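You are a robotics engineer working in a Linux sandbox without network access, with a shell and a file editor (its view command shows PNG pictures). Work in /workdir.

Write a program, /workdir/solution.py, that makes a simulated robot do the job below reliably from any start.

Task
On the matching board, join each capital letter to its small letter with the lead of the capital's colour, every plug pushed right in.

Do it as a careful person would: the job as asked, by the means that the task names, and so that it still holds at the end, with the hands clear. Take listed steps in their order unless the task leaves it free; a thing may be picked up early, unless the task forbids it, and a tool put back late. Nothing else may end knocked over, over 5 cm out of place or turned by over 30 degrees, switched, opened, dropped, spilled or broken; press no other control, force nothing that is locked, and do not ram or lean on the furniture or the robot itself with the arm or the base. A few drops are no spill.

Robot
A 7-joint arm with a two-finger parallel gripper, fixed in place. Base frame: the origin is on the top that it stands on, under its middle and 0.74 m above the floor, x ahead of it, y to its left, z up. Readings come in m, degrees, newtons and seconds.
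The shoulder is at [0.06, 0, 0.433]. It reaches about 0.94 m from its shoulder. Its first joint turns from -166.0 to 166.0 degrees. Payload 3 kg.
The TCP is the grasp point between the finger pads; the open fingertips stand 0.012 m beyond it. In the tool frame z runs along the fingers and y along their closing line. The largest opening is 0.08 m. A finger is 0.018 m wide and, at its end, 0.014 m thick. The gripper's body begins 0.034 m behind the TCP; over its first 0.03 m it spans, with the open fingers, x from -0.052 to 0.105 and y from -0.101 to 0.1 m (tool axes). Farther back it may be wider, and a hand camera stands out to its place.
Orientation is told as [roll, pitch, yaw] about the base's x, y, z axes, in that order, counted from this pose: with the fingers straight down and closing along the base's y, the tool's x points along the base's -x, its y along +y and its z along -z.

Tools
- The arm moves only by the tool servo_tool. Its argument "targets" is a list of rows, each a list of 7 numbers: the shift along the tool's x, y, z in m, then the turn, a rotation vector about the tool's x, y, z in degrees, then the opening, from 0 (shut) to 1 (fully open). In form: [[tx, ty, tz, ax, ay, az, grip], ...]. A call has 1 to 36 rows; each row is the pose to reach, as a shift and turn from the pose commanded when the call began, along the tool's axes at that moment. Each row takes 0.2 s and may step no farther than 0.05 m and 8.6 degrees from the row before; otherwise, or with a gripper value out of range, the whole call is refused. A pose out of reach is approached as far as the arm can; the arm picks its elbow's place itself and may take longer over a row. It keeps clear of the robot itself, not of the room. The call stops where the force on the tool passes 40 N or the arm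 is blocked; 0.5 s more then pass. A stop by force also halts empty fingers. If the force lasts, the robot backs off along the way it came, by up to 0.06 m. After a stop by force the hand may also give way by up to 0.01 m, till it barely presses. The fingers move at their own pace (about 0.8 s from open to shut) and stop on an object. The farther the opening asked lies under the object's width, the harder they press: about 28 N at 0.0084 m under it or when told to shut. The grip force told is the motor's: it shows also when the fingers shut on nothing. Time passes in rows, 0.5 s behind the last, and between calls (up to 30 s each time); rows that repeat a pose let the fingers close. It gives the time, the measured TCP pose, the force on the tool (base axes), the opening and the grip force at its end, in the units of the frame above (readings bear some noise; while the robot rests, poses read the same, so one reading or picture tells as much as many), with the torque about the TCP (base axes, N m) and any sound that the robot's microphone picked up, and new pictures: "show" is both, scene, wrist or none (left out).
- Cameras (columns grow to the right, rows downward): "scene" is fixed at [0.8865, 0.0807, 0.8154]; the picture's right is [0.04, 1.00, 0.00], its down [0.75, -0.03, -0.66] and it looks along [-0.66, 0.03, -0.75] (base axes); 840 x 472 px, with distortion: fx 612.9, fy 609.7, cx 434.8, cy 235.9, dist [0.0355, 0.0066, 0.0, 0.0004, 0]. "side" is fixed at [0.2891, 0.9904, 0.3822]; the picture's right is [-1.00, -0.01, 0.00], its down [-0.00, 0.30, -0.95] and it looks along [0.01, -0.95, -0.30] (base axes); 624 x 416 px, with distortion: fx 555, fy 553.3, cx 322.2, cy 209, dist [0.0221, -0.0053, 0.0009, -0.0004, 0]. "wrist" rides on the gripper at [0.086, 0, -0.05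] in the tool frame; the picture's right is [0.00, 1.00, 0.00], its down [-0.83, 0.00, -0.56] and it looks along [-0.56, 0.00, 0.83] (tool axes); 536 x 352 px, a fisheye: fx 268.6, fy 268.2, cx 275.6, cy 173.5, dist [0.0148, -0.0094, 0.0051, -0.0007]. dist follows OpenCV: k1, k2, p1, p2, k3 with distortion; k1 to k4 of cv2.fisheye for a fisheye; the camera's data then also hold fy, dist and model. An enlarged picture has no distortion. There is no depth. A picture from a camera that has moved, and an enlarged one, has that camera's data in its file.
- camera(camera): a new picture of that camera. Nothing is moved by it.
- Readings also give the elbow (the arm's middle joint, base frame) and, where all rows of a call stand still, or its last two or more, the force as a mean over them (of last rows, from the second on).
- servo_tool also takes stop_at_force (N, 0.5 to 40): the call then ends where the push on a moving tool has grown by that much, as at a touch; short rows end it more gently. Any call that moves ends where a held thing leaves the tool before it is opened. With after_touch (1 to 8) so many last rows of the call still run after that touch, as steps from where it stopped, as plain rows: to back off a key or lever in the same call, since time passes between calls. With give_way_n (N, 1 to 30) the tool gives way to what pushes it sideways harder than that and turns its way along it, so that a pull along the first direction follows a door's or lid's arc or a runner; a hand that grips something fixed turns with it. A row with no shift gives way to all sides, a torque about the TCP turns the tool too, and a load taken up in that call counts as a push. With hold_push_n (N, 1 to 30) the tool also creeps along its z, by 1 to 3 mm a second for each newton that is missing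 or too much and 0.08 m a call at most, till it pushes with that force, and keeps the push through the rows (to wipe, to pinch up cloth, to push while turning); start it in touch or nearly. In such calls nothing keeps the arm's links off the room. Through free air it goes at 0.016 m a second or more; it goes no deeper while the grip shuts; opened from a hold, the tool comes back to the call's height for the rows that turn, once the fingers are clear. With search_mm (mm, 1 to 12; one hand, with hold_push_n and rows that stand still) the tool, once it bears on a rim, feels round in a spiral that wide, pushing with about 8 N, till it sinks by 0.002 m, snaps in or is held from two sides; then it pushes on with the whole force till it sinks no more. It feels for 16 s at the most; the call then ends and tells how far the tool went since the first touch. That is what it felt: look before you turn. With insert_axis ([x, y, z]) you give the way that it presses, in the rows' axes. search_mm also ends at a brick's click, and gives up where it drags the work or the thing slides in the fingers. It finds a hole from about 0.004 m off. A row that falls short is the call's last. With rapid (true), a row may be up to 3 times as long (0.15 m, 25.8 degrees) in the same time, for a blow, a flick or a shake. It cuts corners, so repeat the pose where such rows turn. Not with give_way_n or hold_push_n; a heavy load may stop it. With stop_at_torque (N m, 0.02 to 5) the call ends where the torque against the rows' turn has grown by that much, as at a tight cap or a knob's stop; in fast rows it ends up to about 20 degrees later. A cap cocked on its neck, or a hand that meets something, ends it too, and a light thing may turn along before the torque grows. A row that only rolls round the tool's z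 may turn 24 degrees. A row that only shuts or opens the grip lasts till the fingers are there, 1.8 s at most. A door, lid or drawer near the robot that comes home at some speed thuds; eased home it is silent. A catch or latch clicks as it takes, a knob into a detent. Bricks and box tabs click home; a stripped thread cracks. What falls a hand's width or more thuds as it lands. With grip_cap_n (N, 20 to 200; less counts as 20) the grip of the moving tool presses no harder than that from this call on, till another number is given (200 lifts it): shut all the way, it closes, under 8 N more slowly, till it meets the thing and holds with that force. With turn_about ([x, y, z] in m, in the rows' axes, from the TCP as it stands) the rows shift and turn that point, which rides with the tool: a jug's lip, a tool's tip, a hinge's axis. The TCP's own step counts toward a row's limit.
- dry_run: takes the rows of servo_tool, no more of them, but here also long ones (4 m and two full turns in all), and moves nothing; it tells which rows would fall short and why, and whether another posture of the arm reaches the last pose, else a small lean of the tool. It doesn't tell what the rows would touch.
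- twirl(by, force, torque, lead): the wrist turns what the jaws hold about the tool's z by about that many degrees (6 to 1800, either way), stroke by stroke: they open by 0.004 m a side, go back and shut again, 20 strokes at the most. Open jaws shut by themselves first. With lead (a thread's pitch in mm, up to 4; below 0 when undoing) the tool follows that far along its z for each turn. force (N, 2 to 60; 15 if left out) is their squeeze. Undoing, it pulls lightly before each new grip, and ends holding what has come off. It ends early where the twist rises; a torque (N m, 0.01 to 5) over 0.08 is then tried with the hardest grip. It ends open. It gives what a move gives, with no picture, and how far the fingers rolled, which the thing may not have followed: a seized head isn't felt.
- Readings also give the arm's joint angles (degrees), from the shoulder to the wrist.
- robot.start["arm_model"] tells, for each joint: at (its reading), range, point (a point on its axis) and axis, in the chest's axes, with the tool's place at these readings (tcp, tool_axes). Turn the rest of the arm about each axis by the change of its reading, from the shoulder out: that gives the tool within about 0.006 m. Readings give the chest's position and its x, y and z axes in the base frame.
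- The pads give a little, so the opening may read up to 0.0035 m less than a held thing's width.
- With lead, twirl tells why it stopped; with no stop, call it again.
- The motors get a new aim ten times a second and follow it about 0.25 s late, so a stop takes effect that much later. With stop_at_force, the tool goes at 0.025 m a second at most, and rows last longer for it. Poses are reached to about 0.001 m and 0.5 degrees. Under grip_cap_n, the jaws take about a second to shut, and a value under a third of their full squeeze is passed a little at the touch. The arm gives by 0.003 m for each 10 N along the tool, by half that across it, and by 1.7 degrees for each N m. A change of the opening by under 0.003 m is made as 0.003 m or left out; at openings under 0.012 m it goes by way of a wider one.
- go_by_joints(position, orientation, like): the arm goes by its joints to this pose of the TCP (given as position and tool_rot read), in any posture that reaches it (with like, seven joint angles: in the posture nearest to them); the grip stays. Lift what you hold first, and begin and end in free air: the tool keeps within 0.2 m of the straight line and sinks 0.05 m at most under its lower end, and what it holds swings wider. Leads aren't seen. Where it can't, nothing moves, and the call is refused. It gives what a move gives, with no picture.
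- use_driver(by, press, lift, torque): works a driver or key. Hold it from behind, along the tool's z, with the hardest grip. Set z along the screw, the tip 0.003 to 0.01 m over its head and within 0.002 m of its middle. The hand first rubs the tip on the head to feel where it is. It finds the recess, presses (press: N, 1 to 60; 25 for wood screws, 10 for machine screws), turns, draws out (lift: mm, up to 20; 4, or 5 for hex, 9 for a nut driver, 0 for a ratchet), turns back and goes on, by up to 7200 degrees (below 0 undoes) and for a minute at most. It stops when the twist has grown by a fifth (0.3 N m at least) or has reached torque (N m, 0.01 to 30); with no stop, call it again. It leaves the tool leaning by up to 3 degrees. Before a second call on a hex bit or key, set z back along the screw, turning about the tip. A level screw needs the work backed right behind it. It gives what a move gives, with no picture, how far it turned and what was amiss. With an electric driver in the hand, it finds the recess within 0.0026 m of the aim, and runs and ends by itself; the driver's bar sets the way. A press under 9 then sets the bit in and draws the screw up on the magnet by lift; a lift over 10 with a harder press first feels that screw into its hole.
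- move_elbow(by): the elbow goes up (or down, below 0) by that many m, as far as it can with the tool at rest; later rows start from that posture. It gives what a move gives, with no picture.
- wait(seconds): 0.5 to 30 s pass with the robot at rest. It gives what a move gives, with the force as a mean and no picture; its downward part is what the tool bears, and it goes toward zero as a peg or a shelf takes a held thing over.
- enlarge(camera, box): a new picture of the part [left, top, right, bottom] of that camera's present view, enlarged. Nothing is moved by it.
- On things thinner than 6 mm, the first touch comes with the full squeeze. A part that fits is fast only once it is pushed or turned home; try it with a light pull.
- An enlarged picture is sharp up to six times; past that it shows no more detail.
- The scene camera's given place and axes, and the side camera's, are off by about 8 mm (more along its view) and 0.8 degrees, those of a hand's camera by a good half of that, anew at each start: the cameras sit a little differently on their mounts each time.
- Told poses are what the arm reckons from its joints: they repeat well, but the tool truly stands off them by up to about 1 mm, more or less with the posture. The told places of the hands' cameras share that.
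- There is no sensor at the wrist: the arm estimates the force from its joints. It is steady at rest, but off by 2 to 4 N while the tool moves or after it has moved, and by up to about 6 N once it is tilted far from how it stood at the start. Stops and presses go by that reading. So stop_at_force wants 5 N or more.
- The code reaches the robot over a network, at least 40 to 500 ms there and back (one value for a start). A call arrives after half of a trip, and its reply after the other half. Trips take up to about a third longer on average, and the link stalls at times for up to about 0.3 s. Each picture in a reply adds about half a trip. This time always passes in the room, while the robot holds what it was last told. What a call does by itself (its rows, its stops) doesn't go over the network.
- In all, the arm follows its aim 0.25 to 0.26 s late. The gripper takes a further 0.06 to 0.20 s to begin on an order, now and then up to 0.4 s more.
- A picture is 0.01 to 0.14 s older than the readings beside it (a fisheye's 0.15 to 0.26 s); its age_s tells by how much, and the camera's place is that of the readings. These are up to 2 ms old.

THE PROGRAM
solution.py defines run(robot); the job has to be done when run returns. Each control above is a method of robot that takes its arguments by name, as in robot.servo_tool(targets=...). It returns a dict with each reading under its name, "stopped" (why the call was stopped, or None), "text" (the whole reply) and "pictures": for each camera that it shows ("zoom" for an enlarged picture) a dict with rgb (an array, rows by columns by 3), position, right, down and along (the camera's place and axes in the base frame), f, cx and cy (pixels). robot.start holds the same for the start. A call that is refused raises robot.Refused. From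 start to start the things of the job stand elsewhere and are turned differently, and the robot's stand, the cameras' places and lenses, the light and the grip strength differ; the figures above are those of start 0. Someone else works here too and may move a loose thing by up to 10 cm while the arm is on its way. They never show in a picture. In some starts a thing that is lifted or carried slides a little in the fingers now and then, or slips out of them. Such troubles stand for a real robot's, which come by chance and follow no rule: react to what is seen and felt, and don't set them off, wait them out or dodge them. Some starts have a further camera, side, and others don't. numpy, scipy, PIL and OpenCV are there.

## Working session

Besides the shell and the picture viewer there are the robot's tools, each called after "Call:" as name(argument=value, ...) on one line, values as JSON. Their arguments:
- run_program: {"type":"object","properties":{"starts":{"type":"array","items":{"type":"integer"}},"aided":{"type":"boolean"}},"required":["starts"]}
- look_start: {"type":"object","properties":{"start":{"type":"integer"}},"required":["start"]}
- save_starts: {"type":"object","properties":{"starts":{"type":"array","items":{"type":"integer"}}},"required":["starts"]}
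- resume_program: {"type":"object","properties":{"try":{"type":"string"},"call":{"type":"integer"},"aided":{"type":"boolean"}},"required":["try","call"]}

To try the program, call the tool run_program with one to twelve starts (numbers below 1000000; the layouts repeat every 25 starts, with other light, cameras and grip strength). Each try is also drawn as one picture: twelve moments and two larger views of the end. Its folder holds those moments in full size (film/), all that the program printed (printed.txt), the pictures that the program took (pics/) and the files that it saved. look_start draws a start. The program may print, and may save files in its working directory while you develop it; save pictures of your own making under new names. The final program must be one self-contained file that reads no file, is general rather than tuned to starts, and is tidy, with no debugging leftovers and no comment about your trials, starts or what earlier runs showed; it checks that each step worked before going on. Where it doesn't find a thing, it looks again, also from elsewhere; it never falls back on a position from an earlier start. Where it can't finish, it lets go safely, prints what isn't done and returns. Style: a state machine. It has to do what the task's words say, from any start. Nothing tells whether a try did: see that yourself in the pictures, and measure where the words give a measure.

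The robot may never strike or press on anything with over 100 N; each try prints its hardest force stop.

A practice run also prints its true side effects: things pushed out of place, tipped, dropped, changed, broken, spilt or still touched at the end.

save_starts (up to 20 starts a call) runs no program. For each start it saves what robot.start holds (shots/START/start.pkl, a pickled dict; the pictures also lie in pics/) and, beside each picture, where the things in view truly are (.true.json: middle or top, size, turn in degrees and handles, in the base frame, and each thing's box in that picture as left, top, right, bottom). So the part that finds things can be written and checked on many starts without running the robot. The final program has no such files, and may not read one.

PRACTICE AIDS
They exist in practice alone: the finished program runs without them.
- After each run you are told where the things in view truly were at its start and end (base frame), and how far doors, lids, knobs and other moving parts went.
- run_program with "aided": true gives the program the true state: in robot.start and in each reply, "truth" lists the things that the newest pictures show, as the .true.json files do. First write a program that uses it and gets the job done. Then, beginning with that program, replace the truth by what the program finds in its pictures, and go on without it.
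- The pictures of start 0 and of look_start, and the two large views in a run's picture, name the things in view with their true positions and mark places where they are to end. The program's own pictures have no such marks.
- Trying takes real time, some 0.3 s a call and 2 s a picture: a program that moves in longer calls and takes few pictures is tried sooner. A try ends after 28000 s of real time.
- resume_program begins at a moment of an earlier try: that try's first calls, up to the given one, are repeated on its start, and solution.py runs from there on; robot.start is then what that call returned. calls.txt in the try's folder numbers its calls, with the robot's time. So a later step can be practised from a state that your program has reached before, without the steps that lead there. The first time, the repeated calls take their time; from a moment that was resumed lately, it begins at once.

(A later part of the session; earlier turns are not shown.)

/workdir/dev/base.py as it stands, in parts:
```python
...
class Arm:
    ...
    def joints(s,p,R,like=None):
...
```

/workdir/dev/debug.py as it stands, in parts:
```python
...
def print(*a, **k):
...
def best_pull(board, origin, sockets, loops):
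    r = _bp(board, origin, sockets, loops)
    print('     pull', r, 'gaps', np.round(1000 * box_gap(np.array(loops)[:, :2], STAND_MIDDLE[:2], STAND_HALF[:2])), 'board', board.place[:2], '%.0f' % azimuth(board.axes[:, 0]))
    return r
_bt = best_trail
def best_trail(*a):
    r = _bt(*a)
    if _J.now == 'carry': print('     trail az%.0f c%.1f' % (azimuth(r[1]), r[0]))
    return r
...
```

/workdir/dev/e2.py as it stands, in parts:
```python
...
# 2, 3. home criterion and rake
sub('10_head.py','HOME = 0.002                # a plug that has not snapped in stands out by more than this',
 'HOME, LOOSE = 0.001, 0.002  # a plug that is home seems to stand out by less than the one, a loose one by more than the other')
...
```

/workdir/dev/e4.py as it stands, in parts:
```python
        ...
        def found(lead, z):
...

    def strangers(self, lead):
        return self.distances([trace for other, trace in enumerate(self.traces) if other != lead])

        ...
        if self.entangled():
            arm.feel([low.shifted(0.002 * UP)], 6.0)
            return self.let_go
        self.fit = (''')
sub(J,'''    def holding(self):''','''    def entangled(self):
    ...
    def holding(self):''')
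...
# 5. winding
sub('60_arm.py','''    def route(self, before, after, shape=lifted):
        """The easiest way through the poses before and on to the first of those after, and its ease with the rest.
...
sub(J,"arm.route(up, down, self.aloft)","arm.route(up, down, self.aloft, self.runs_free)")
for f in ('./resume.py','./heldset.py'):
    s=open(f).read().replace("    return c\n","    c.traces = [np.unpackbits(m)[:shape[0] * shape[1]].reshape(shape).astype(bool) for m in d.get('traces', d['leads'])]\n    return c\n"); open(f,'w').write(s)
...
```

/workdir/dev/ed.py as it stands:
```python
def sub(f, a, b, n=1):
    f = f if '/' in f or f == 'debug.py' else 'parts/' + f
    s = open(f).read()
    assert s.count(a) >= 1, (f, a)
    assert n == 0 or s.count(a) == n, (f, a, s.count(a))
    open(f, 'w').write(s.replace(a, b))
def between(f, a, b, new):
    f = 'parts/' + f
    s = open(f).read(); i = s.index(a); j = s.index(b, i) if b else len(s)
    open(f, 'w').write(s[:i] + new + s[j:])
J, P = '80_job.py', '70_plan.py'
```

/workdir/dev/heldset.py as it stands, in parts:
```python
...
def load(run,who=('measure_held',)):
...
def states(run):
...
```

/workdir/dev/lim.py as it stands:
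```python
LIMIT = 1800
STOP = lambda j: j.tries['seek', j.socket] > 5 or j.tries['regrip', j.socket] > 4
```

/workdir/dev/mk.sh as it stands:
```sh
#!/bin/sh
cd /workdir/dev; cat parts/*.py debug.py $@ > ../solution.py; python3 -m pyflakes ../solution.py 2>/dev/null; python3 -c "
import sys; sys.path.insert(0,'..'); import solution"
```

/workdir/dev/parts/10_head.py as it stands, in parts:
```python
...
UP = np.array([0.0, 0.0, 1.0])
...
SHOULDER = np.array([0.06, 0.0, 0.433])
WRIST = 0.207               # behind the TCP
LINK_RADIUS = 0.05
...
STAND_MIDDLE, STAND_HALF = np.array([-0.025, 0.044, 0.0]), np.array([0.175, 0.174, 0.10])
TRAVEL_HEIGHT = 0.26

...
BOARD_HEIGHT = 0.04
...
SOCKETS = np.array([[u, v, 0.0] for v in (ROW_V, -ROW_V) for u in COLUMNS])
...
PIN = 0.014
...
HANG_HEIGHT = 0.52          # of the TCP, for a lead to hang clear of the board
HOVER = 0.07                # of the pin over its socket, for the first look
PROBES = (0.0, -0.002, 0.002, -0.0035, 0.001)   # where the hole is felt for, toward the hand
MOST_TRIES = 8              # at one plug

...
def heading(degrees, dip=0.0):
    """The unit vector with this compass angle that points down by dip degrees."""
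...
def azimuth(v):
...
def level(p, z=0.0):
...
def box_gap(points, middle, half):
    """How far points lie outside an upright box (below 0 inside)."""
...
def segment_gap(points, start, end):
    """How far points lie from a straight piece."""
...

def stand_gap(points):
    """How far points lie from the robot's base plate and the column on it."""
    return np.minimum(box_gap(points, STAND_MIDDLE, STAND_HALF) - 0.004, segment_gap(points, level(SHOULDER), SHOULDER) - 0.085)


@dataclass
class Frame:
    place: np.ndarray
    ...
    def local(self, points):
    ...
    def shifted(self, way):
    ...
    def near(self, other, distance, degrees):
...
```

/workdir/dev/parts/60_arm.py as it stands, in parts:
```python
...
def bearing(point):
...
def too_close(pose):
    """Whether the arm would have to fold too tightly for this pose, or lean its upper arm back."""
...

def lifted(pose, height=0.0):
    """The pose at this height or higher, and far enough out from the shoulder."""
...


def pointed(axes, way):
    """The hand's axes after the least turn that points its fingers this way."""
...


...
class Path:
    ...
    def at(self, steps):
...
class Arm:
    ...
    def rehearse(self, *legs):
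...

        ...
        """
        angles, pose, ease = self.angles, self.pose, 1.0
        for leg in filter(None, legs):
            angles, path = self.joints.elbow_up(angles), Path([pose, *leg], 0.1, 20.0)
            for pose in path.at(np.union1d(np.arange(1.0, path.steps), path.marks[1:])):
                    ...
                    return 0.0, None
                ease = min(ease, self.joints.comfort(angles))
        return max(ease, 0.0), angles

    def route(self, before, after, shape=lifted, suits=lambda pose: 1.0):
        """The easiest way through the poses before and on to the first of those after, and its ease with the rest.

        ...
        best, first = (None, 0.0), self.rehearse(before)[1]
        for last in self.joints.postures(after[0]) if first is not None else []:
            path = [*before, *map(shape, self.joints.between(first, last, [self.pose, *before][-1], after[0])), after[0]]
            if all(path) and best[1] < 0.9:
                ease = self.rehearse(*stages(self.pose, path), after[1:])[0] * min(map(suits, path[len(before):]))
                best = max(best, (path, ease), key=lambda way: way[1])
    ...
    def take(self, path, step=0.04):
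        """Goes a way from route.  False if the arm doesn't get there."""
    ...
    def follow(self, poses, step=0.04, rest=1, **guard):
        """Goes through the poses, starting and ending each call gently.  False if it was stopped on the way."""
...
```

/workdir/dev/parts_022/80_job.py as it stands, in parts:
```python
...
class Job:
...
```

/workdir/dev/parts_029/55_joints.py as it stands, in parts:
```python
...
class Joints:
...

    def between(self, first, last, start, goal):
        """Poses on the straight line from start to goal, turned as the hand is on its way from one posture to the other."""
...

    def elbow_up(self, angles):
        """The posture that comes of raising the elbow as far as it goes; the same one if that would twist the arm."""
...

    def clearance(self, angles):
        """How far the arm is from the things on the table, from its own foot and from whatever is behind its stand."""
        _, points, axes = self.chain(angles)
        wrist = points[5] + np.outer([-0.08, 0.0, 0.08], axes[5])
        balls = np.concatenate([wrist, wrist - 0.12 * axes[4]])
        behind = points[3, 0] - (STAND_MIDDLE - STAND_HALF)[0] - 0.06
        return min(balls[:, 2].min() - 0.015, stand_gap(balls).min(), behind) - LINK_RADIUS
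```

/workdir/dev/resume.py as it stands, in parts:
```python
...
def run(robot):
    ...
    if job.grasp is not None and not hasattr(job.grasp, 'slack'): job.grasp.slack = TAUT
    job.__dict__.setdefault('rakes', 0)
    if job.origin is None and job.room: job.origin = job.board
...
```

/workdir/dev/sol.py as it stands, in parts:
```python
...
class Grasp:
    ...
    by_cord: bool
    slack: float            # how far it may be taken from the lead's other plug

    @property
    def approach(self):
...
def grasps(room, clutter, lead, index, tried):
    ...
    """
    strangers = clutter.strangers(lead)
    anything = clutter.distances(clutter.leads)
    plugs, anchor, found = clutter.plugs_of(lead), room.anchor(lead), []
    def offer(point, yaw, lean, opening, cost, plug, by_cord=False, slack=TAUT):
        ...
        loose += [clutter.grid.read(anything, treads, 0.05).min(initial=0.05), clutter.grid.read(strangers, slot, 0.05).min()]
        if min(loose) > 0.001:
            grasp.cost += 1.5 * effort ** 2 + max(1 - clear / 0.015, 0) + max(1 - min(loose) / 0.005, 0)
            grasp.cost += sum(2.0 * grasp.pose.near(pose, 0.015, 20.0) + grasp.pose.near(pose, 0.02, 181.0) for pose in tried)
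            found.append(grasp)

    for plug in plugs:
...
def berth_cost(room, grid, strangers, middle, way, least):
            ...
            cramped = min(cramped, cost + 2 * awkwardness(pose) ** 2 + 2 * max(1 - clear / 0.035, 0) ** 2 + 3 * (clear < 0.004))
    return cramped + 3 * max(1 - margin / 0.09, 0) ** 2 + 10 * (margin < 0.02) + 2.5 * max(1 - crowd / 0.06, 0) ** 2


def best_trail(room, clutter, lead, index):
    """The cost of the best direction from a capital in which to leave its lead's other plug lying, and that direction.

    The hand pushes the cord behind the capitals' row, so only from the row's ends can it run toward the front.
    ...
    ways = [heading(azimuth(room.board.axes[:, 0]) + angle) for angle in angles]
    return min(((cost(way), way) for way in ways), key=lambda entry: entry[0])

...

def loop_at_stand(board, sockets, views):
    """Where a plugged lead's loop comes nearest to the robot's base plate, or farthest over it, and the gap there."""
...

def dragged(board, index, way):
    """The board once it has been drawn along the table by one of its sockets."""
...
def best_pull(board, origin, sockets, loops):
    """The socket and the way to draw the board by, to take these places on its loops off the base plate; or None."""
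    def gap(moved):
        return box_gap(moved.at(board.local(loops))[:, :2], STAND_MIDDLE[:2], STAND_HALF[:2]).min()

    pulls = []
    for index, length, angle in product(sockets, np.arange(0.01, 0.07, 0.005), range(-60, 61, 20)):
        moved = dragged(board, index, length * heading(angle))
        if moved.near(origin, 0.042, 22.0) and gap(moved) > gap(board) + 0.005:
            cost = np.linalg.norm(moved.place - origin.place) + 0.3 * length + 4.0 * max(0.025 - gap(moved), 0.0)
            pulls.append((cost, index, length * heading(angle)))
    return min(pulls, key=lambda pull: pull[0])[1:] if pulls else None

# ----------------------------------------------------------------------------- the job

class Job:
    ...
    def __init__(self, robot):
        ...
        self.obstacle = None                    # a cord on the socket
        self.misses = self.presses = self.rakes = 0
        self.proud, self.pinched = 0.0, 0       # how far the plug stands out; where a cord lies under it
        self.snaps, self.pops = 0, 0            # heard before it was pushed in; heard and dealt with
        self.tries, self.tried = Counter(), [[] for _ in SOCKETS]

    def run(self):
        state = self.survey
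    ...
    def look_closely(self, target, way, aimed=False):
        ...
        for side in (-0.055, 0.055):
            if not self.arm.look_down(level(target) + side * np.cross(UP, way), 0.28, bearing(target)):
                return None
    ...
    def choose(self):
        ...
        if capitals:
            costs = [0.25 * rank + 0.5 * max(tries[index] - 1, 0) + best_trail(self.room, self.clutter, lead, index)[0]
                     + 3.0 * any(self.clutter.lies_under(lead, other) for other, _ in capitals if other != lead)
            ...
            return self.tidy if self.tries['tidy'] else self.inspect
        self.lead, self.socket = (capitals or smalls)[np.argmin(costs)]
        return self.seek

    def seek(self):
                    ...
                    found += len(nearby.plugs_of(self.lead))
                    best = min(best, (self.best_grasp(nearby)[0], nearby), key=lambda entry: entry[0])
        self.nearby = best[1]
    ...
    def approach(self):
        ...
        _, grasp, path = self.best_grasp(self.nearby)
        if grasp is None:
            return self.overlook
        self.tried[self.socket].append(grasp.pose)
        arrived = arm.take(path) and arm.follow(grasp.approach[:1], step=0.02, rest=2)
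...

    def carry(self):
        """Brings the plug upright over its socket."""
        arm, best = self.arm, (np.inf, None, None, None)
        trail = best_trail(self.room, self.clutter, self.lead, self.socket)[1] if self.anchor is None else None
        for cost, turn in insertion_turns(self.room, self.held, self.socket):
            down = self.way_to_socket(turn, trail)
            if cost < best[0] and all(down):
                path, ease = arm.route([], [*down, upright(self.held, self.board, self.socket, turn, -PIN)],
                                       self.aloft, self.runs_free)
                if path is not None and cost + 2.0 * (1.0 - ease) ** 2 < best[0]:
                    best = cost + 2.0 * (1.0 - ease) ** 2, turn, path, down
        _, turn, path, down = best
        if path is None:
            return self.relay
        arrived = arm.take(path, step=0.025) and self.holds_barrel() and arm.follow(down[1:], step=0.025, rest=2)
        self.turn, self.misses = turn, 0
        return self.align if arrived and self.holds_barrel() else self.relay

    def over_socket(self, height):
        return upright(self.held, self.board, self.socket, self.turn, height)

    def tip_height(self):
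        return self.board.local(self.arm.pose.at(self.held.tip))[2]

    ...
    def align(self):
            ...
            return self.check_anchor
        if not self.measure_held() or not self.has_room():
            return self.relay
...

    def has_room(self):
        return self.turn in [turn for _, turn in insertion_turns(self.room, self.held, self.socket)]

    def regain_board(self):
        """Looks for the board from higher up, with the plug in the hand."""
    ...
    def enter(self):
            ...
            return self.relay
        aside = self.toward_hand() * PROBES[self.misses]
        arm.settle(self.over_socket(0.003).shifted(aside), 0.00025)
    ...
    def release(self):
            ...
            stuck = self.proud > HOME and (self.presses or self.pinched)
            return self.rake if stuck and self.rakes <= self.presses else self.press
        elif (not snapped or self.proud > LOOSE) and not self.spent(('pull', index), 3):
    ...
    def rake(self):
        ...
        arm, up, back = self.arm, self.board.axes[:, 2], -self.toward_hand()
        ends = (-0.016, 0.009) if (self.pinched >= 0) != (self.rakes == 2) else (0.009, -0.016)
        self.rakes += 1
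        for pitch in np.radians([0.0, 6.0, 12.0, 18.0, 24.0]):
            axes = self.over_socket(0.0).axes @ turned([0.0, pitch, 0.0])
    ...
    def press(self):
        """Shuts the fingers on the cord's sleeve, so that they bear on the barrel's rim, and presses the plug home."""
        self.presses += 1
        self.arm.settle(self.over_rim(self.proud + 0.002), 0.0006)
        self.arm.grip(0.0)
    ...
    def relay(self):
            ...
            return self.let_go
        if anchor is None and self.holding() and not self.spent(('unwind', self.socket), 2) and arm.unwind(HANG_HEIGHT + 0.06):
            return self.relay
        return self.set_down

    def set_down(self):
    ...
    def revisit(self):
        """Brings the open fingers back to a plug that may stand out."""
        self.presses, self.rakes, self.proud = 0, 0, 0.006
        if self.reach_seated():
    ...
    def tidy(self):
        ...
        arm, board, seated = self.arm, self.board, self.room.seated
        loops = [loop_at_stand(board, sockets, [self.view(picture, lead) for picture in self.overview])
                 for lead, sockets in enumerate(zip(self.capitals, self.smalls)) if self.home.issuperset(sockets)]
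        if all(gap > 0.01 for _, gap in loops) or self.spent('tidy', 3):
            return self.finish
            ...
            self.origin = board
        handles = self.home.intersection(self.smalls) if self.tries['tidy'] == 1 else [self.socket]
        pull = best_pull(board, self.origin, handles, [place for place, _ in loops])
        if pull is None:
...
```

View /workdir/v/a.jpg

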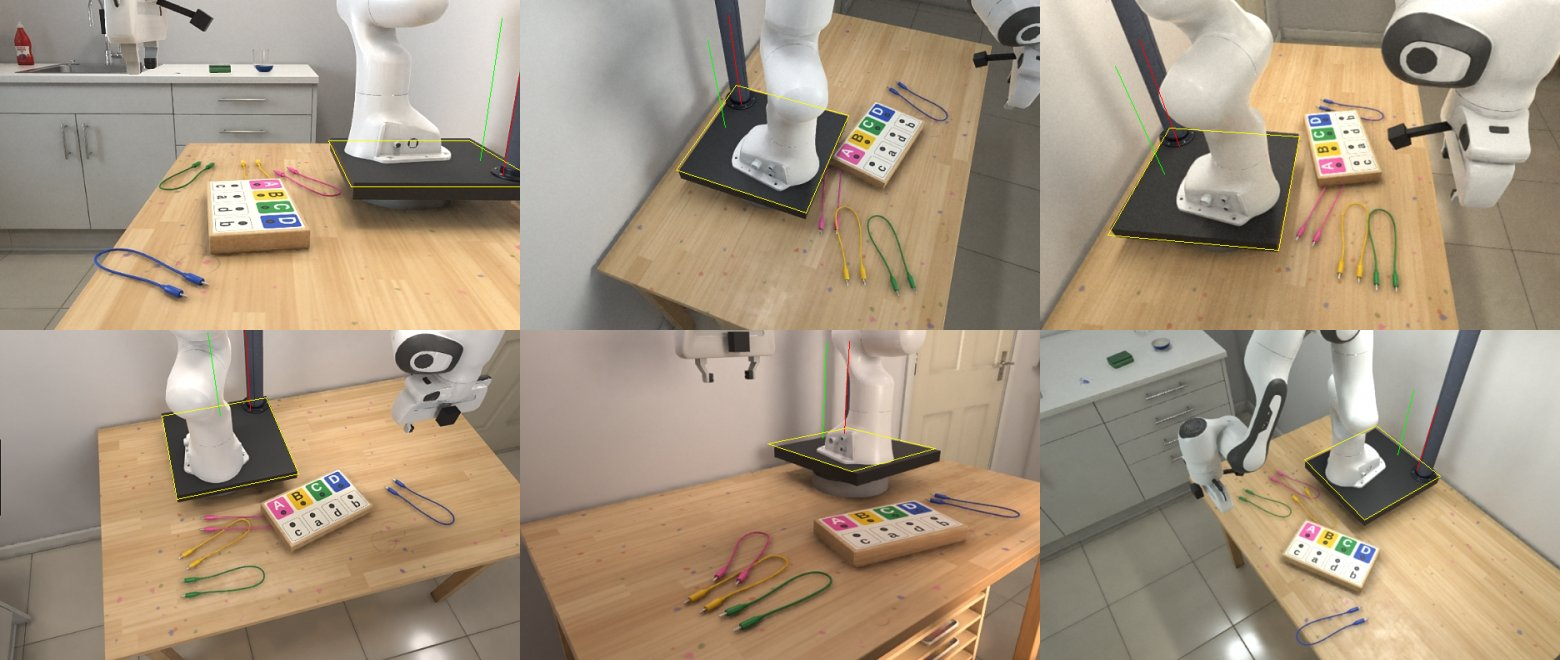

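```bash
cd /workdir/dev; cp -r parts parts_033; cat > e5.py <<'EOF'
from ed import *
H,A,JO='10_head.py','60_arm.py','55_joints.py'
sub(H,"TRAVEL_HEIGHT = 0.26","POLE = np.array([-0.16, 0.17, 0.0])\nWALL = -0.2                 # there may be one anywhere behind the stand\nTRAVEL_HEIGHT = 0.26")
between(H,'def stand_gap(points):','@dataclass\nclass Frame','''def stand_gap(points):
    """How far points lie from the robot's base plate, the column and the pole on it, and the wall behind it."""
    return np.min([box_gap(points, STAND_MIDDLE, STAND_HALF) - 0.004, segment_gap(points, level(SHOULDER), SHOULDER) - 0.085,
                   segment_gap(points, POLE, POLE + UP) - 0.035, points[..., 0] - WALL], axis=0)


''')
sub(H,"PROBES = (0.0, -0.002, 0.002, -0.0035, 0.001)   # where the hole is felt for, toward the hand",
"""PROBES = np.array([[0, 0], [2, 0], [-2, 0], [0.5, 1.3], [0.5, -1.3], [-3.5, 0], [3.5, 0]]) / 1000
                            # where the hole is felt for: toward the hand, and across""")
sub(H,"MOST_TRIES = 8 ","MOST_TRIES = 10")
between(JO,'    def clearance(self, angles):',None,'''    def clearance(self, angles):
        """How far the arm is from the things on the table, from its own stand and from the wall."""
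        tool, points, axes = self.chain(angles)
        wrist = points[5] + np.outer([-0.08, 0.0, 0.08], axes[5])
        balls = np.concatenate([wrist, wrist - 0.12 * axes[4]])
        links = min(balls[:, 2].min() - 0.015, stand_gap(balls).min(), stand_gap(points[3]) - 0.04) - LINK_RADIUS
        return min(links, tool.at(BODY)[:, 0].min() - WALL)
''')
between(JO,'    def between(','    def elbow_up(','''    def between(self, first, last, start, goal, bow):
        """Poses on a line from start to goal that bows out this far from the shoulder.

        They are turned as the hand is on its way from the first posture to the last.
        """
        count = int(max(np.degrees(np.abs(last - first).max()) / 25.0, np.linalg.norm(goal.place - start.place) / 0.08)) + 1
        poses = []
        for part in np.arange(1, count) / count:
            place = start.place + part * (goal.place - start.place)
            poses.append(Frame(place + bow * np.sin(np.pi * part) * heading(bearing(place)), self.chain(first + part * (last - first))[0].axes))
        return poses

''')
between(A,'def lifted(','def pointed(','''def too_far(pose):
    return np.linalg.norm(pose.at([0, 0, -WRIST]) - SHOULDER) > 0.70


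def lifted(pose, height=0.0):
    """The pose at this height or higher, moved level as far as needed to be in easy reach and clear of the wall."""
    pose = pose.shifted(max(height - pose.place[2], 0.0) * UP)
    for _ in range(50):
        outward = int(too_close(pose)) - int(too_far(pose))
        cornered = pose.at(BODY)[:, 0].min() < WALL + 0.02
        if not (outward or cornered):
            break
        pose = pose.shifted(0.01 * (outward * heading(bearing(pose.place)) + cornered * heading(0.0)))
    return pose


''')
sub(A,'''        angles, pose, ease = self.angles, self.pose, 1.0
''','''        angles, pose, ease = self.angles, self.pose, 1.0
        given = self.joints.comfort(angles)     # a cramped posture may be left by any way that is no worse
''')
sub(A,'''                ease = min(ease, self.joints.comfort(angles))
''','''                comfort = self.joints.comfort(angles)
                given = given if comfort < 0.2 else 1.0
                ease = min(ease, comfort if comfort < given - 0.05 else max(comfort, 0.2))
''')
sub(A,'''        for last in self.joints.postures(after[0]) if first is not None else []:
            path = [*before, *map(shape, self.joints.between(first, last, [self.pose, *before][-1], after[0])), after[0]]
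            if all(path) and best[1] < 0.9:
''','''        for bow, last in product((0.0, 0.13), self.joints.postures(after[0]) if first is not None else []):
            if best[1] > (0.3 if bow else 0.9):
                break
            path = [*before, *map(shape, self.joints.between(first, last, [self.pose, *before][-1], after[0], bow)), after[0]]
            if all(path):
''')
sub(J,"0.28, bearing(target)):","0.28, np.clip(bearing(target), -70.0, 70.0)):")
sub(P,"    return cramped + 3 * max(1 - margin / 0.09, 0) ** 2 + 10 * (margin < 0.02) + 2.5 * max(1 - crowd / 0.06, 0) ** 2",
"""    return (cramped + 3 * max(1 - margin / 0.09, 0) ** 2 + 10 * (margin < 0.02) + 2.5 * max(1 - crowd / 0.06, 0) ** 2
            + 6 * max(1 - (middle[0] - WALL) / 0.22, 0) ** 2)""")
# trails
sub(P,'''def best_trail(room, clutter, lead, index):
    """The cost of the best direction from a capital in which to leave its lead's other plug lying, and that direction.
''','''def trails(room, clutter, lead, index):
    """The directions (cost, way) from a capital in which to leave its lead's other plug lying, best first.
''')
sub(P,"    return min(((cost(way), way) for way in ways), key=lambda entry: entry[0])",
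"""    left, found = sorted(((cost(way), way) for way in ways), key=lambda entry: entry[0]), []
    while left:
        found.append(left[0])
        left = [entry for entry in left if entry[1] @ found[-1][1] < 0.9]
    return found""")
sub(J,"best_trail(self.room, self.clutter, lead, index)[0]","trails(self.room, self.clutter, lead, index)[0][0]")
between(J,'    def carry(self):','    def over_socket(','''    def carry(self):
        """Brings the plug upright over its socket."""
        arm, best = self.arm, (np.inf, None, None, None)
        ways = trails(self.room, self.clutter, self.lead, self.socket)[:4] if self.anchor is None else [(0.0, None)]
        turns = insertion_turns(self.room, self.held, self.socket)
        for (detour, trail), (tightness, turn) in product(ways, turns):
            cost, down = detour + tightness, self.way_to_socket(turn, trail)
            if cost < best[0] and all(down):
                path, ease = arm.route([], [*down, upright(self.held, self.board, self.socket, turn, -PIN)], self.aloft, self.runs_free)
                if path is not None and cost + 2.0 * (1.0 - ease) ** 2 < best[0]:
                    best = cost + 2.0 * (1.0 - ease) ** 2, turn, path, down
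        _, turn, path, down = best
        if path is None:
            return self.carry if turns and self.unwind() else self.relay
        arrived = arm.take(path, step=0.025) and self.holds_barrel() and arm.follow(down[1:], step=0.025, rest=2)
        self.turn, self.misses = turn, 0
        return self.align if arrived and self.holds_barrel() else self.relay

    def unwind(self):
        """Takes a loose lead, hanging, to a plain posture of the arm.  False if that is of no use."""
        return self.anchor is None and self.holding() and not self.spent(('unwind', self.socket), 3) and self.arm.unwind(HANG_HEIGHT + 0.06)

''')
sub(J,'''        if anchor is None and self.holding() and not self.spent(('unwind', self.socket), 2) and arm.unwind(HANG_HEIGHT + 0.06):
            return self.relay
        return self.set_down
''','''        return self.relay if self.unwind() else self.set_down
''')
between(J,'    def has_room(self):','    def regain_board(','''    def find_room(self):
        """Chooses the nearest turn about the socket that leaves the hand room, as it now holds the plug.  False if none does."""
        turns = [turn for _, turn in insertion_turns(self.room, self.held, self.socket) if abs(turn - self.turn) <= 15]
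        self.turn = min(turns, key=lambda turn: abs(turn - self.turn), default=self.turn)
        return bool(turns)

''')
sub(J,"self.has_room()","self.find_room()",2)
sub(J,"aside = self.toward_hand() * PROBES[self.misses]","aside = PROBES[self.misses] @ [self.toward_hand(), np.cross(UP, self.toward_hand())]")
sub(J,'''        ends = (-0.016, 0.009) if (self.pinched >= 0) != (self.rakes == 2) else (0.009, -0.016)
        self.rakes += 1
''','''        ends = (-0.016, 0.009) if (self.pinched >= 0) != (self.presses == 2) else (0.009, -0.016)
        self.raked = True
''')
sub(J,"stuck and self.rakes <= self.presses","stuck and not self.raked")
sub(J,"        self.presses += 1\n","        self.presses, self.raked = self.presses + 1, False\n")
sub(J,"self.presses = self.rakes = 0\n        return","self.presses, self.raked = 0, False\n        return")
sub(J,"self.misses = self.presses = self.rakes = 0","self.misses, self.presses, self.raked = 0, 0, False")
sub(J,"self.presses, self.rakes, self.proud = 0, 0, 0.006","self.presses, self.raked, self.proud = 0, False, 0.006")
# covered leads are put off
sub(P,"    slack: float            # how far it may be taken from the lead's other plug\n","    slack: float            # how far it may be taken from the lead's other plug\n    covered: bool = False   # whether another lead passes over the place\n")
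sub(P,'''    strangers = clutter.strangers(lead)
    anything =''','''    strangers, overhead = clutter.strangers(lead), clutter.strangers(lead, raised=True)
    anything =''')
sub(P,'''        if min(loose) > 0.001:
            grasp.cost += 1.5 * effort ** 2 + max(1 - clear / 0.015, 0) + max(1 - min(loose) / 0.005, 0)
''','''        if min(loose) > 0.001:
            loose.append(clutter.grid.read(overhead, slot, 0.05).min())
            grasp.covered = loose[-1] < 0.001
            grasp.cost += 1.5 * effort ** 2 + max(1 - clear / 0.015, 0) + max(1 - min(loose) / 0.005, 0) + 6.0 * grasp.covered
''')
sub(P,'''    def strangers(self, lead):
        return self.distances([trace for other, trace in enumerate(self.traces) if other != lead])''','''    def strangers(self, lead, raised=False):
        return self.distances([cells for other, cells in enumerate(self.traces if raised else self.leads) if other != lead])''')
sub(J,'''        if grasp is None:
            return self.overlook
        self.tried''','''        if grasp is None or (grasp.covered or grasp.by_cord) and not self.put_off[self.socket]:
            self.put_off[self.socket] += 1
            return self.overlook
        self.tried''')
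sub(J,"        self.tries, self.tried = Counter(), [[] for _ in SOCKETS]\n","        self.tries, self.tried = Counter(), [[] for _ in SOCKETS]\n        self.put_off = Counter()                # for each socket, how often its plug had to wait for others\n")
sub(J,"        self.lead, self.socket = (capitals or smalls)[np.argmin(costs)]\n","        waited = [self.put_off[index] for _, index in capitals or smalls]\n        self.lead, self.socket = (capitals or smalls)[np.lexsort([costs, waited])[0]]\n")
sub(J,'''            arm.feel([low.shifted(0.002 * UP)], 6.0)
''','''            arm.feel([low.shifted(0.002 * UP)], 6.0)
            self.put_off[self.socket] += 1
''')
# tidy
between(P,'def loop_at_stand(','def dragged(','''def loop_behind(board, sockets, views):
    """Places on a plugged lead's loop behind the capitals, taken to be at the height of the robot's base plate."""
    middle = (board.socket(sockets[0]) + board.socket(sockets[1])) / 2
    points = Grid(middle - 0.17, middle + 0.17, 0.001).points(STAND_HALF[2])
    loop = np.any([(picture.sample(points, mask) > 0.4) & picture.shows(points) for picture, mask in views], axis=0)
    loop &= (np.linalg.norm((points - middle)[..., :2], axis=-1) < 0.17) & (board.local(points)[..., 1] > 0.06)
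    return points[loop & (board.gap(views[0][0].on_level(views[0][0].project(points.reshape(-1, 3)), BOARD_HEIGHT)) > 0.0).reshape(loop.shape)]


def plate_gap(points):
    """How far these places are from the robot's base plate, seen from above; the very nearest may be strays."""
    gaps = box_gap(points[:, :2], STAND_MIDDLE[:2], STAND_HALF[:2])
    return np.partition(gaps, 5)[5] if len(gaps) > 20 else np.inf


''')
between(P,'    def gap(moved):',None,'''    pulls = []
    for index, length, angle in product(sockets, np.arange(0.01, 0.07, 0.005), range(-70, 71, 10)):
        moved = dragged(board, index, length * heading(angle))
        gap = plate_gap(moved.at(board.local(loops))) if moved.near(origin, 0.045, 24.0) else -np.inf
        if gap > plate_gap(loops) + 0.003:
            cost = np.linalg.norm(moved.place - origin.place) + 0.3 * length + 4.0 * max(0.025 - gap, 0.0)
            pulls.append((cost, index, length * heading(angle)))
    return min(pulls, key=lambda pull: pull[0])[1:] if pulls else None
''')
sub(J,'''        loops = [loop_at_stand(board, sockets, [self.view(picture, lead) for picture in self.overview])
                 for lead, sockets in enumerate(zip(self.capitals, self.smalls)) if self.home.issuperset(sockets)]
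        if all(gap > 0.01 for _, gap in loops) or''','''        loops = np.concatenate([loop_behind(board, sockets, [self.view(picture, lead) for picture in self.overview])
                                for lead, sockets in enumerate(zip(self.capitals, self.smalls))])
        if len(self.home) < len(SOCKETS) or plate_gap(loops) > 0.01 or''')
sub(J,"self.home.intersection(self.smalls) if self.tries['tidy'] == 1 else [self.socket]","self.smalls if self.tries['tidy'] == 1 else [self.socket]")
sub(J,"handles, [place for place, _ in loops])","handles, loops)")
sub('debug.py',"'gaps', np.round(1000 * box_gap(np.array(loops)[:, :2], STAND_MIDDLE[:2], STAND_HALF[:2]))","'gap %.0f' % (1000 * plate_gap(loops)), r and '-> %.0f' % (1000 * plate_gap(dragged(board, *r).at(board.local(loops))))")
sub('debug.py','''_bt = best_trail
def best_trail(*a):
    r = _bt(*a)
    if _J.now == 'carry': print('     trail az%.0f c%.1f' % (azimuth(r[1]), r[0]))''','''_bt = trails
def trails(*a):
    r = _bt(*a)
    if _J.now == 'carry': print('     trail az%.0f c%.1f' % (azimuth(r[0][1]), r[0][0]))''')
sub('./resume.py',"job.__dict__.setdefault('rakes', 0)","job.__dict__.setdefault('raked', False)")
EOF
python3 e5.py; ./mk.sh lim.py; cat lib.py; cat t40.py | head -30
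```

```text
import glob,os,sys,types
src=''.join(open(f).read() for f in sorted(glob.glob('/workdir/dev/parts/*.py')))
if not os.path.exists('/workdir/dev/sol.py') or open('/workdir/dev/sol.py').read()!=src:
    open('/workdir/dev/sol.tmp%d'%os.getpid(),'w').write(src); os.replace('/workdir/dev/sol.tmp%d'%os.getpid(),'/workdir/dev/sol.py')
from sol import *
import sol, pickle, json, time
def loadpic(f,mount=np.zeros(6)):
    c=json.load(open(f+'.json')); c['rgb']=cv2.imread(f+'.png')[:,:,::-1].copy(); return Picture(c,mount)
np.set_printoptions(precision=4,suppress=True,linewidth=200)
from heldset import *
import sys
ims=[]
for run in sys.argv[1:]:
    L=load(run,('<listcomp>','overlook')); es=[e for e in L if e['state']=='overlook'][-2:]
    pal=es[0]['job']['palette']; B=Board(*es[0]['board']); cap,sm=es[0]['job']['capitals'],es[0]['job']['smalls']
    g=Grid(B.place-[0.2,0.2,0],B.place+[0.1,0.2,0],0.001); P=g.points(0.10); im=np.zeros(P.shape); out=[]
    gap=box_gap(P[...,:2],STAND_MIDDLE[:2],STAND_HALF[:2])
    for e in es:
        m=e['picture'].shows(P); im[m]=e['picture'].sample(P)[m]
    for lead in range(4):
        M=np.max([e['picture'].sample(P,pal.mask(e['picture'],lead))*e['picture'].shows(P) for e in es],0)>0.4
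        mid=(B.socket(cap[lead])+B.socket(sm[lead]))/2
        r=np.hypot(g.x-mid[0],g.y-mid[1]); M&=(r<0.17)&(B.local(P)[...,1]>0.06)
        out.append('%s gap %4.0f chord %3.0f reach %3.0f'%(names[lead][0],1000*np.sort(gap[M])[:6].max(initial=-1),1000*box_gap(mid[:2],STAND_MIDDLE[:2],STAND_HALF[:2]),1000*np.sort(r[M])[-6:].min(initial=1)))
    print(run[4:],*out,es[0]['picture'].place.round(2),sep=' | ')
    im[np.abs(gap)<0.0005]=255,0,0
    im=np.ascontiguousarray(im[:300,:400,::-1].astype(np.uint8)); cv2.putText(im,run[9:],(3,13),0,0.45,(0,0,255),1); ims.append(im)
cols=3
while len(ims)%cols: ims.append(ims[0]*0)
cv2.imwrite('/workdir/v/a.jpg',np.vstack([np.hstack(ims[k:k+cols]) for k in range(0,len(ims),cols)]),[1,88])
```

```bash
cd /workdir/dev; cat > e6.py <<'EOF'
from ed import *
sub(P,'''    loop &= (np.linalg.norm((points - middle)[..., :2], axis=-1) < 0.17) & (board.local(points)[..., 1] > 0.06)
    return points[loop & (board.gap(views[0][0].on_level(views[0][0].project(points.reshape(-1, 3)), BOARD_HEIGHT)) > 0.0).reshape(loop.shape)]
''','''    return points[loop & (np.linalg.norm((points - middle)[..., :2], axis=-1) < 0.17) & (board.local(points)[..., 1] > 0.06)]
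''')
EOF
python3 e6.py; ./mk.sh lim.py; cat > t54.py <<'EOF'
# offline replay of the planning states: what they lead to now
from t47 import *
import time
for run in sys.argv[1:]:
    out=[]
    for e,j,rest in states(run):
        t0=time.time(); a=j.arm
        if e['state']=='lift':
            rec=[a.pose]; fake(a,rec); a.grip=lambda o:None; a.feel=lambda p,f=0,step=0,a=a:a.follow(p); a.unwind=lambda h=0:out.append('UNWIND') 
            nxt=j.lift(); n2=nxt().__name__; x=min(p.at(BODY)[:,0].min() for p in rec)
            out.append('%s#%d %s>%s%s%s'%('ABCDcadb'[j.socket],e['n'],nxt.__name__[:3],n2[:3],' x%.2f'%x if x<-0.15 else '',' (%.2f,%.2f)'%tuple(a.pose.place[:2]) if n2=='let_go' else ''))
        elif e['state']=='approach':
            c,g,p=j.best_grasp(j.nearby)
            out.append('g%.1f%s'%(c,'' if g is None else 'COV'*int(g.covered)+'CORD'*g.by_cord))
        if time.time()-t0>6: out.append('[%.0fs]'%(time.time()-t0))
    print(run,' '.join(out))
EOF
time (for r in 59 70 53 55 61 64 50 71 60 72 65 51; do python3 t54.py 033_start$r & done; wait); cat > t55.py <<'EOF'
from heldset import *
import sys
for arg in sys.argv[1:]:
    run,n=arg.split(':'); es=[e for e in load(run,('<listcomp>','overlook')) if e['state']=='overlook' and e['n']<=int(n)][-2:]
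    job=es[0]['job']; pal=job['palette']; B=Board(*es[0]['board'])
    loops=np.concatenate([loop_behind(B,s,[(e['picture'],pal.mask(e['picture'],l)) for e in es]) for l,s in enumerate(zip(job['capitals'],job['smalls']))])
    t0=time.time(); r=best_pull(B,B,job['smalls'],loops); M=r and dragged(B,*r)
    print(run,len(loops),'gap %.0f'%(1000*plate_gap(loops)),r,r and ('%.0f'%(1000*plate_gap(M.at(B.local(loops)))),M.place-B.place,azimuth(M.axes[:,0])-azimuth(B.axes[:,0])),'%.1fs'%(time.time()-t0))
EOF
python3 t55.py 033_start61:790 033_start64:810 029_start57:624 029_start67:650 033_start51:9999 033_start71:9999
```

```text
033_start53 g0.0 D#52 car>ali g0.1 C#106 car>ali
033_start59 g0.0 D#51 car>ali g0.4 C#110 car>ali g1.4 [9s] A#174 car>ali g1.6 [10s] B#228 car>ali g0.7 B#268 car>ali g0.0 g2.1 B#338 car>ali g1.2 [7s] B#382 car>ali
033_start65 g0.0 D#51 car>ali g0.0 C#106 car>ali g4.2 A#172 rel>let (0.11,-0.31) [7s] g0.0 A#222 car>ali g0.0 B#282 car>ali g1.7 b#360 car>ali g0.9 a#433 car>ali g0.0 c#497 car>ali g0.6 d#556 car>ali
033_start71 g2.1 D#58 car>ali g0.8 [6s] A#119 car>ali g0.1 [6s] B#177 car>ali g0.2 [7s] C#232 car>ali g0.3 c#288 car>ali [11s] g1.5 b#347 car>ali g0.0 a#403 car>ali g0.4 d#494 car>ali
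033_start51 g0.4 D#52 car>ali g0.0 C#111 car>ali g0.7 A#178 car>ali g0.0 A#246 car>ali g0.0 [6s] B#306 car>ali g0.0 B#368 car>ali g0.8 b#424 car>ali g0.4 a#481 car>ali [6s] g0.2 c#545 car>ali g0.4 d#601 car>ali
033_start50 g0.2 D#51 car>ali g0.0 C#111 car>ali g4.2 A#170 rel>let (0.15,-0.29) [12s] g0.0 B#220 car>ali g1.0 A#287 car>ali g5.1 g3.3 a#396 rel>let (0.27,-0.20) g0.0 a#440 car>ali g1.0 b#493 car>ali g1.1 c#565 car>ali g0.4 d#627 car>ali
033_start60 g1.8 D#50 car>ali g2.1 A#110 car>ali g2.8 A#168 car>ali x-0.22 [21s] g0.1 [6s] B#231 car>ali g0.1 [6s] C#286 car>ali g5.9 c#352 rel>let (0.44,-0.00) [9s] g0.7 c#386 car>ali g2.2 b#440 car>ali g0.0 a#495 car>ali g0.2 d#549 car>ali
033_start61 g0.4 D#52 car>ali g0.0 [6s] C#111 car>ali g0.0 C#167 rel>let (0.42,0.14) g0.0 C#209 car>ali g0.1 B#269 car>ali g4.2 A#331 rel>let (0.08,-0.31) [8s] g0.0 A#383 car>ali g0.0 B#471 car>ali g0.0 b#539 car>ali g4.2 a#597 rel>let (0.42,0.02) g1.6 a#634 car>ali g0.0 c#695 car>ali g0.2 d#757 car>ali
033_start72 g0.0 D#58 car>ali g6.6 A#115 rel>let x-0.15 (0.17,-0.39) [19s] g0.0 A#162 car>ali g0.6 [8s] C#219 car>ali g1.7 [11s] B#279 car>ali g0.0 b#337 car>ali g0.0 c#392 car>ali g0.0 a#453 car>ali g1.0 d#515 car>ali
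033_start64 g0.3 D#50 car>ali g0.0 [6s] C#107 car>ali g5.1 A#175 rel>let (0.11,-0.28) [17s] g0.0 A#221 car>ali g0.0 [6s] B#316 car>ali g0.0 A#381 car>ali g4.2 a#437 rel>let (0.42,-0.12) g1.7 a#479 car>ali g0.2 b#552 car>ali g1.0 c#624 car>ali g0.0 g2.0 c#700 car>ali g0.4 d#775 car>ali
033_start55 g4.3 D#53 rel>let (0.11,0.51) [8s] g0.0 D#99 car>ali g1.6 A#155 car>ali g0.0 [7s] C#210 car>ali g6.5 B#269 rel>let x-0.18 (0.21,-0.32) [31s] g0.8 B#316 car>ali g1.2 c#444 car>ali g0.4 a#503 car>ali g1.3 d#560 car>ali g4.2 b#615 rel>let (0.42,-0.03)
033_start70 g4.0 D#56 rel>let (0.08,0.57) [7s] g0.5 D#104 car>ali g0.0 C#163 car>ali g0.0 C#223 car>ali g2.6 A#277 car>ali g0.0 A#330 car>ali g7.3 [6s] B#388 rel>let (0.11,-0.26) [32s] g0.0 B#436 car>ali g0.1 B#500 car>ali g0.3 B#554 rel>let (-0.03,-0.26) g0.0 B#606 car>ali
033_start61 1235 gap -22 (7, array([ 0.0542,  0.0096, -0.    ])) ('23', array([0.0378, 0.0207, 0.    ]), np.float64(-11.147220115599644)) 0.3s
033_start64 1778 gap -6 (6, array([ 0.04,  0.  , -0.  ])) ('26', array([0.0354, 0.0012, 0.    ]), np.float64(-6.6523902878011825)) 0.3s
029_start57 1625 gap -27 (7, array([ 0.0591,  0.0104, -0.    ])) ('19', array([0.0383, 0.0215, 0.    ]), np.float64(-13.30079064764449)) 0.3s
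029_start67 1551 gap -8 (7, array([ 0.0346,  0.02  , -0.    ])) ('26', array([0.0173, 0.0182, 0.    ]), np.float64(-9.806710288089903)) 0.3s
033_start51 862 gap 36 (4, array([ 0.0098,  0.0017, -0.    ])) ('40', array([0.0054, 0.0007, 0.    ]), np.float64(2.594992762475158)) 0.2s
033_start71 981 gap 19 (7, array([ 0.0087, -0.005 , -0.    ])) ('25', array([ 0.0046, -0.0029,  0.    ]), np.float64(-2.590394993145665)) 0.2s
real	1m26.936s
user	2m45.229s
sys	0m3.612s
```

```bash
cd /workdir/dev; python3 - <<'EOF'
from ed import *
sub(J,"best = min(best, (self.best_grasp(nearby)[0], nearby), key=lambda entry: entry[0])","best = min((self.best_grasp(nearby)[0], nearby), best, key=lambda entry: entry[0])")
EOF
cat > lim.py <<'EOF'
LIMIT = 2100
STOP = lambda j: j.tries['seek', j.socket] > 6
EOF
./mk.sh lim.py
```

```text
(no output)
```

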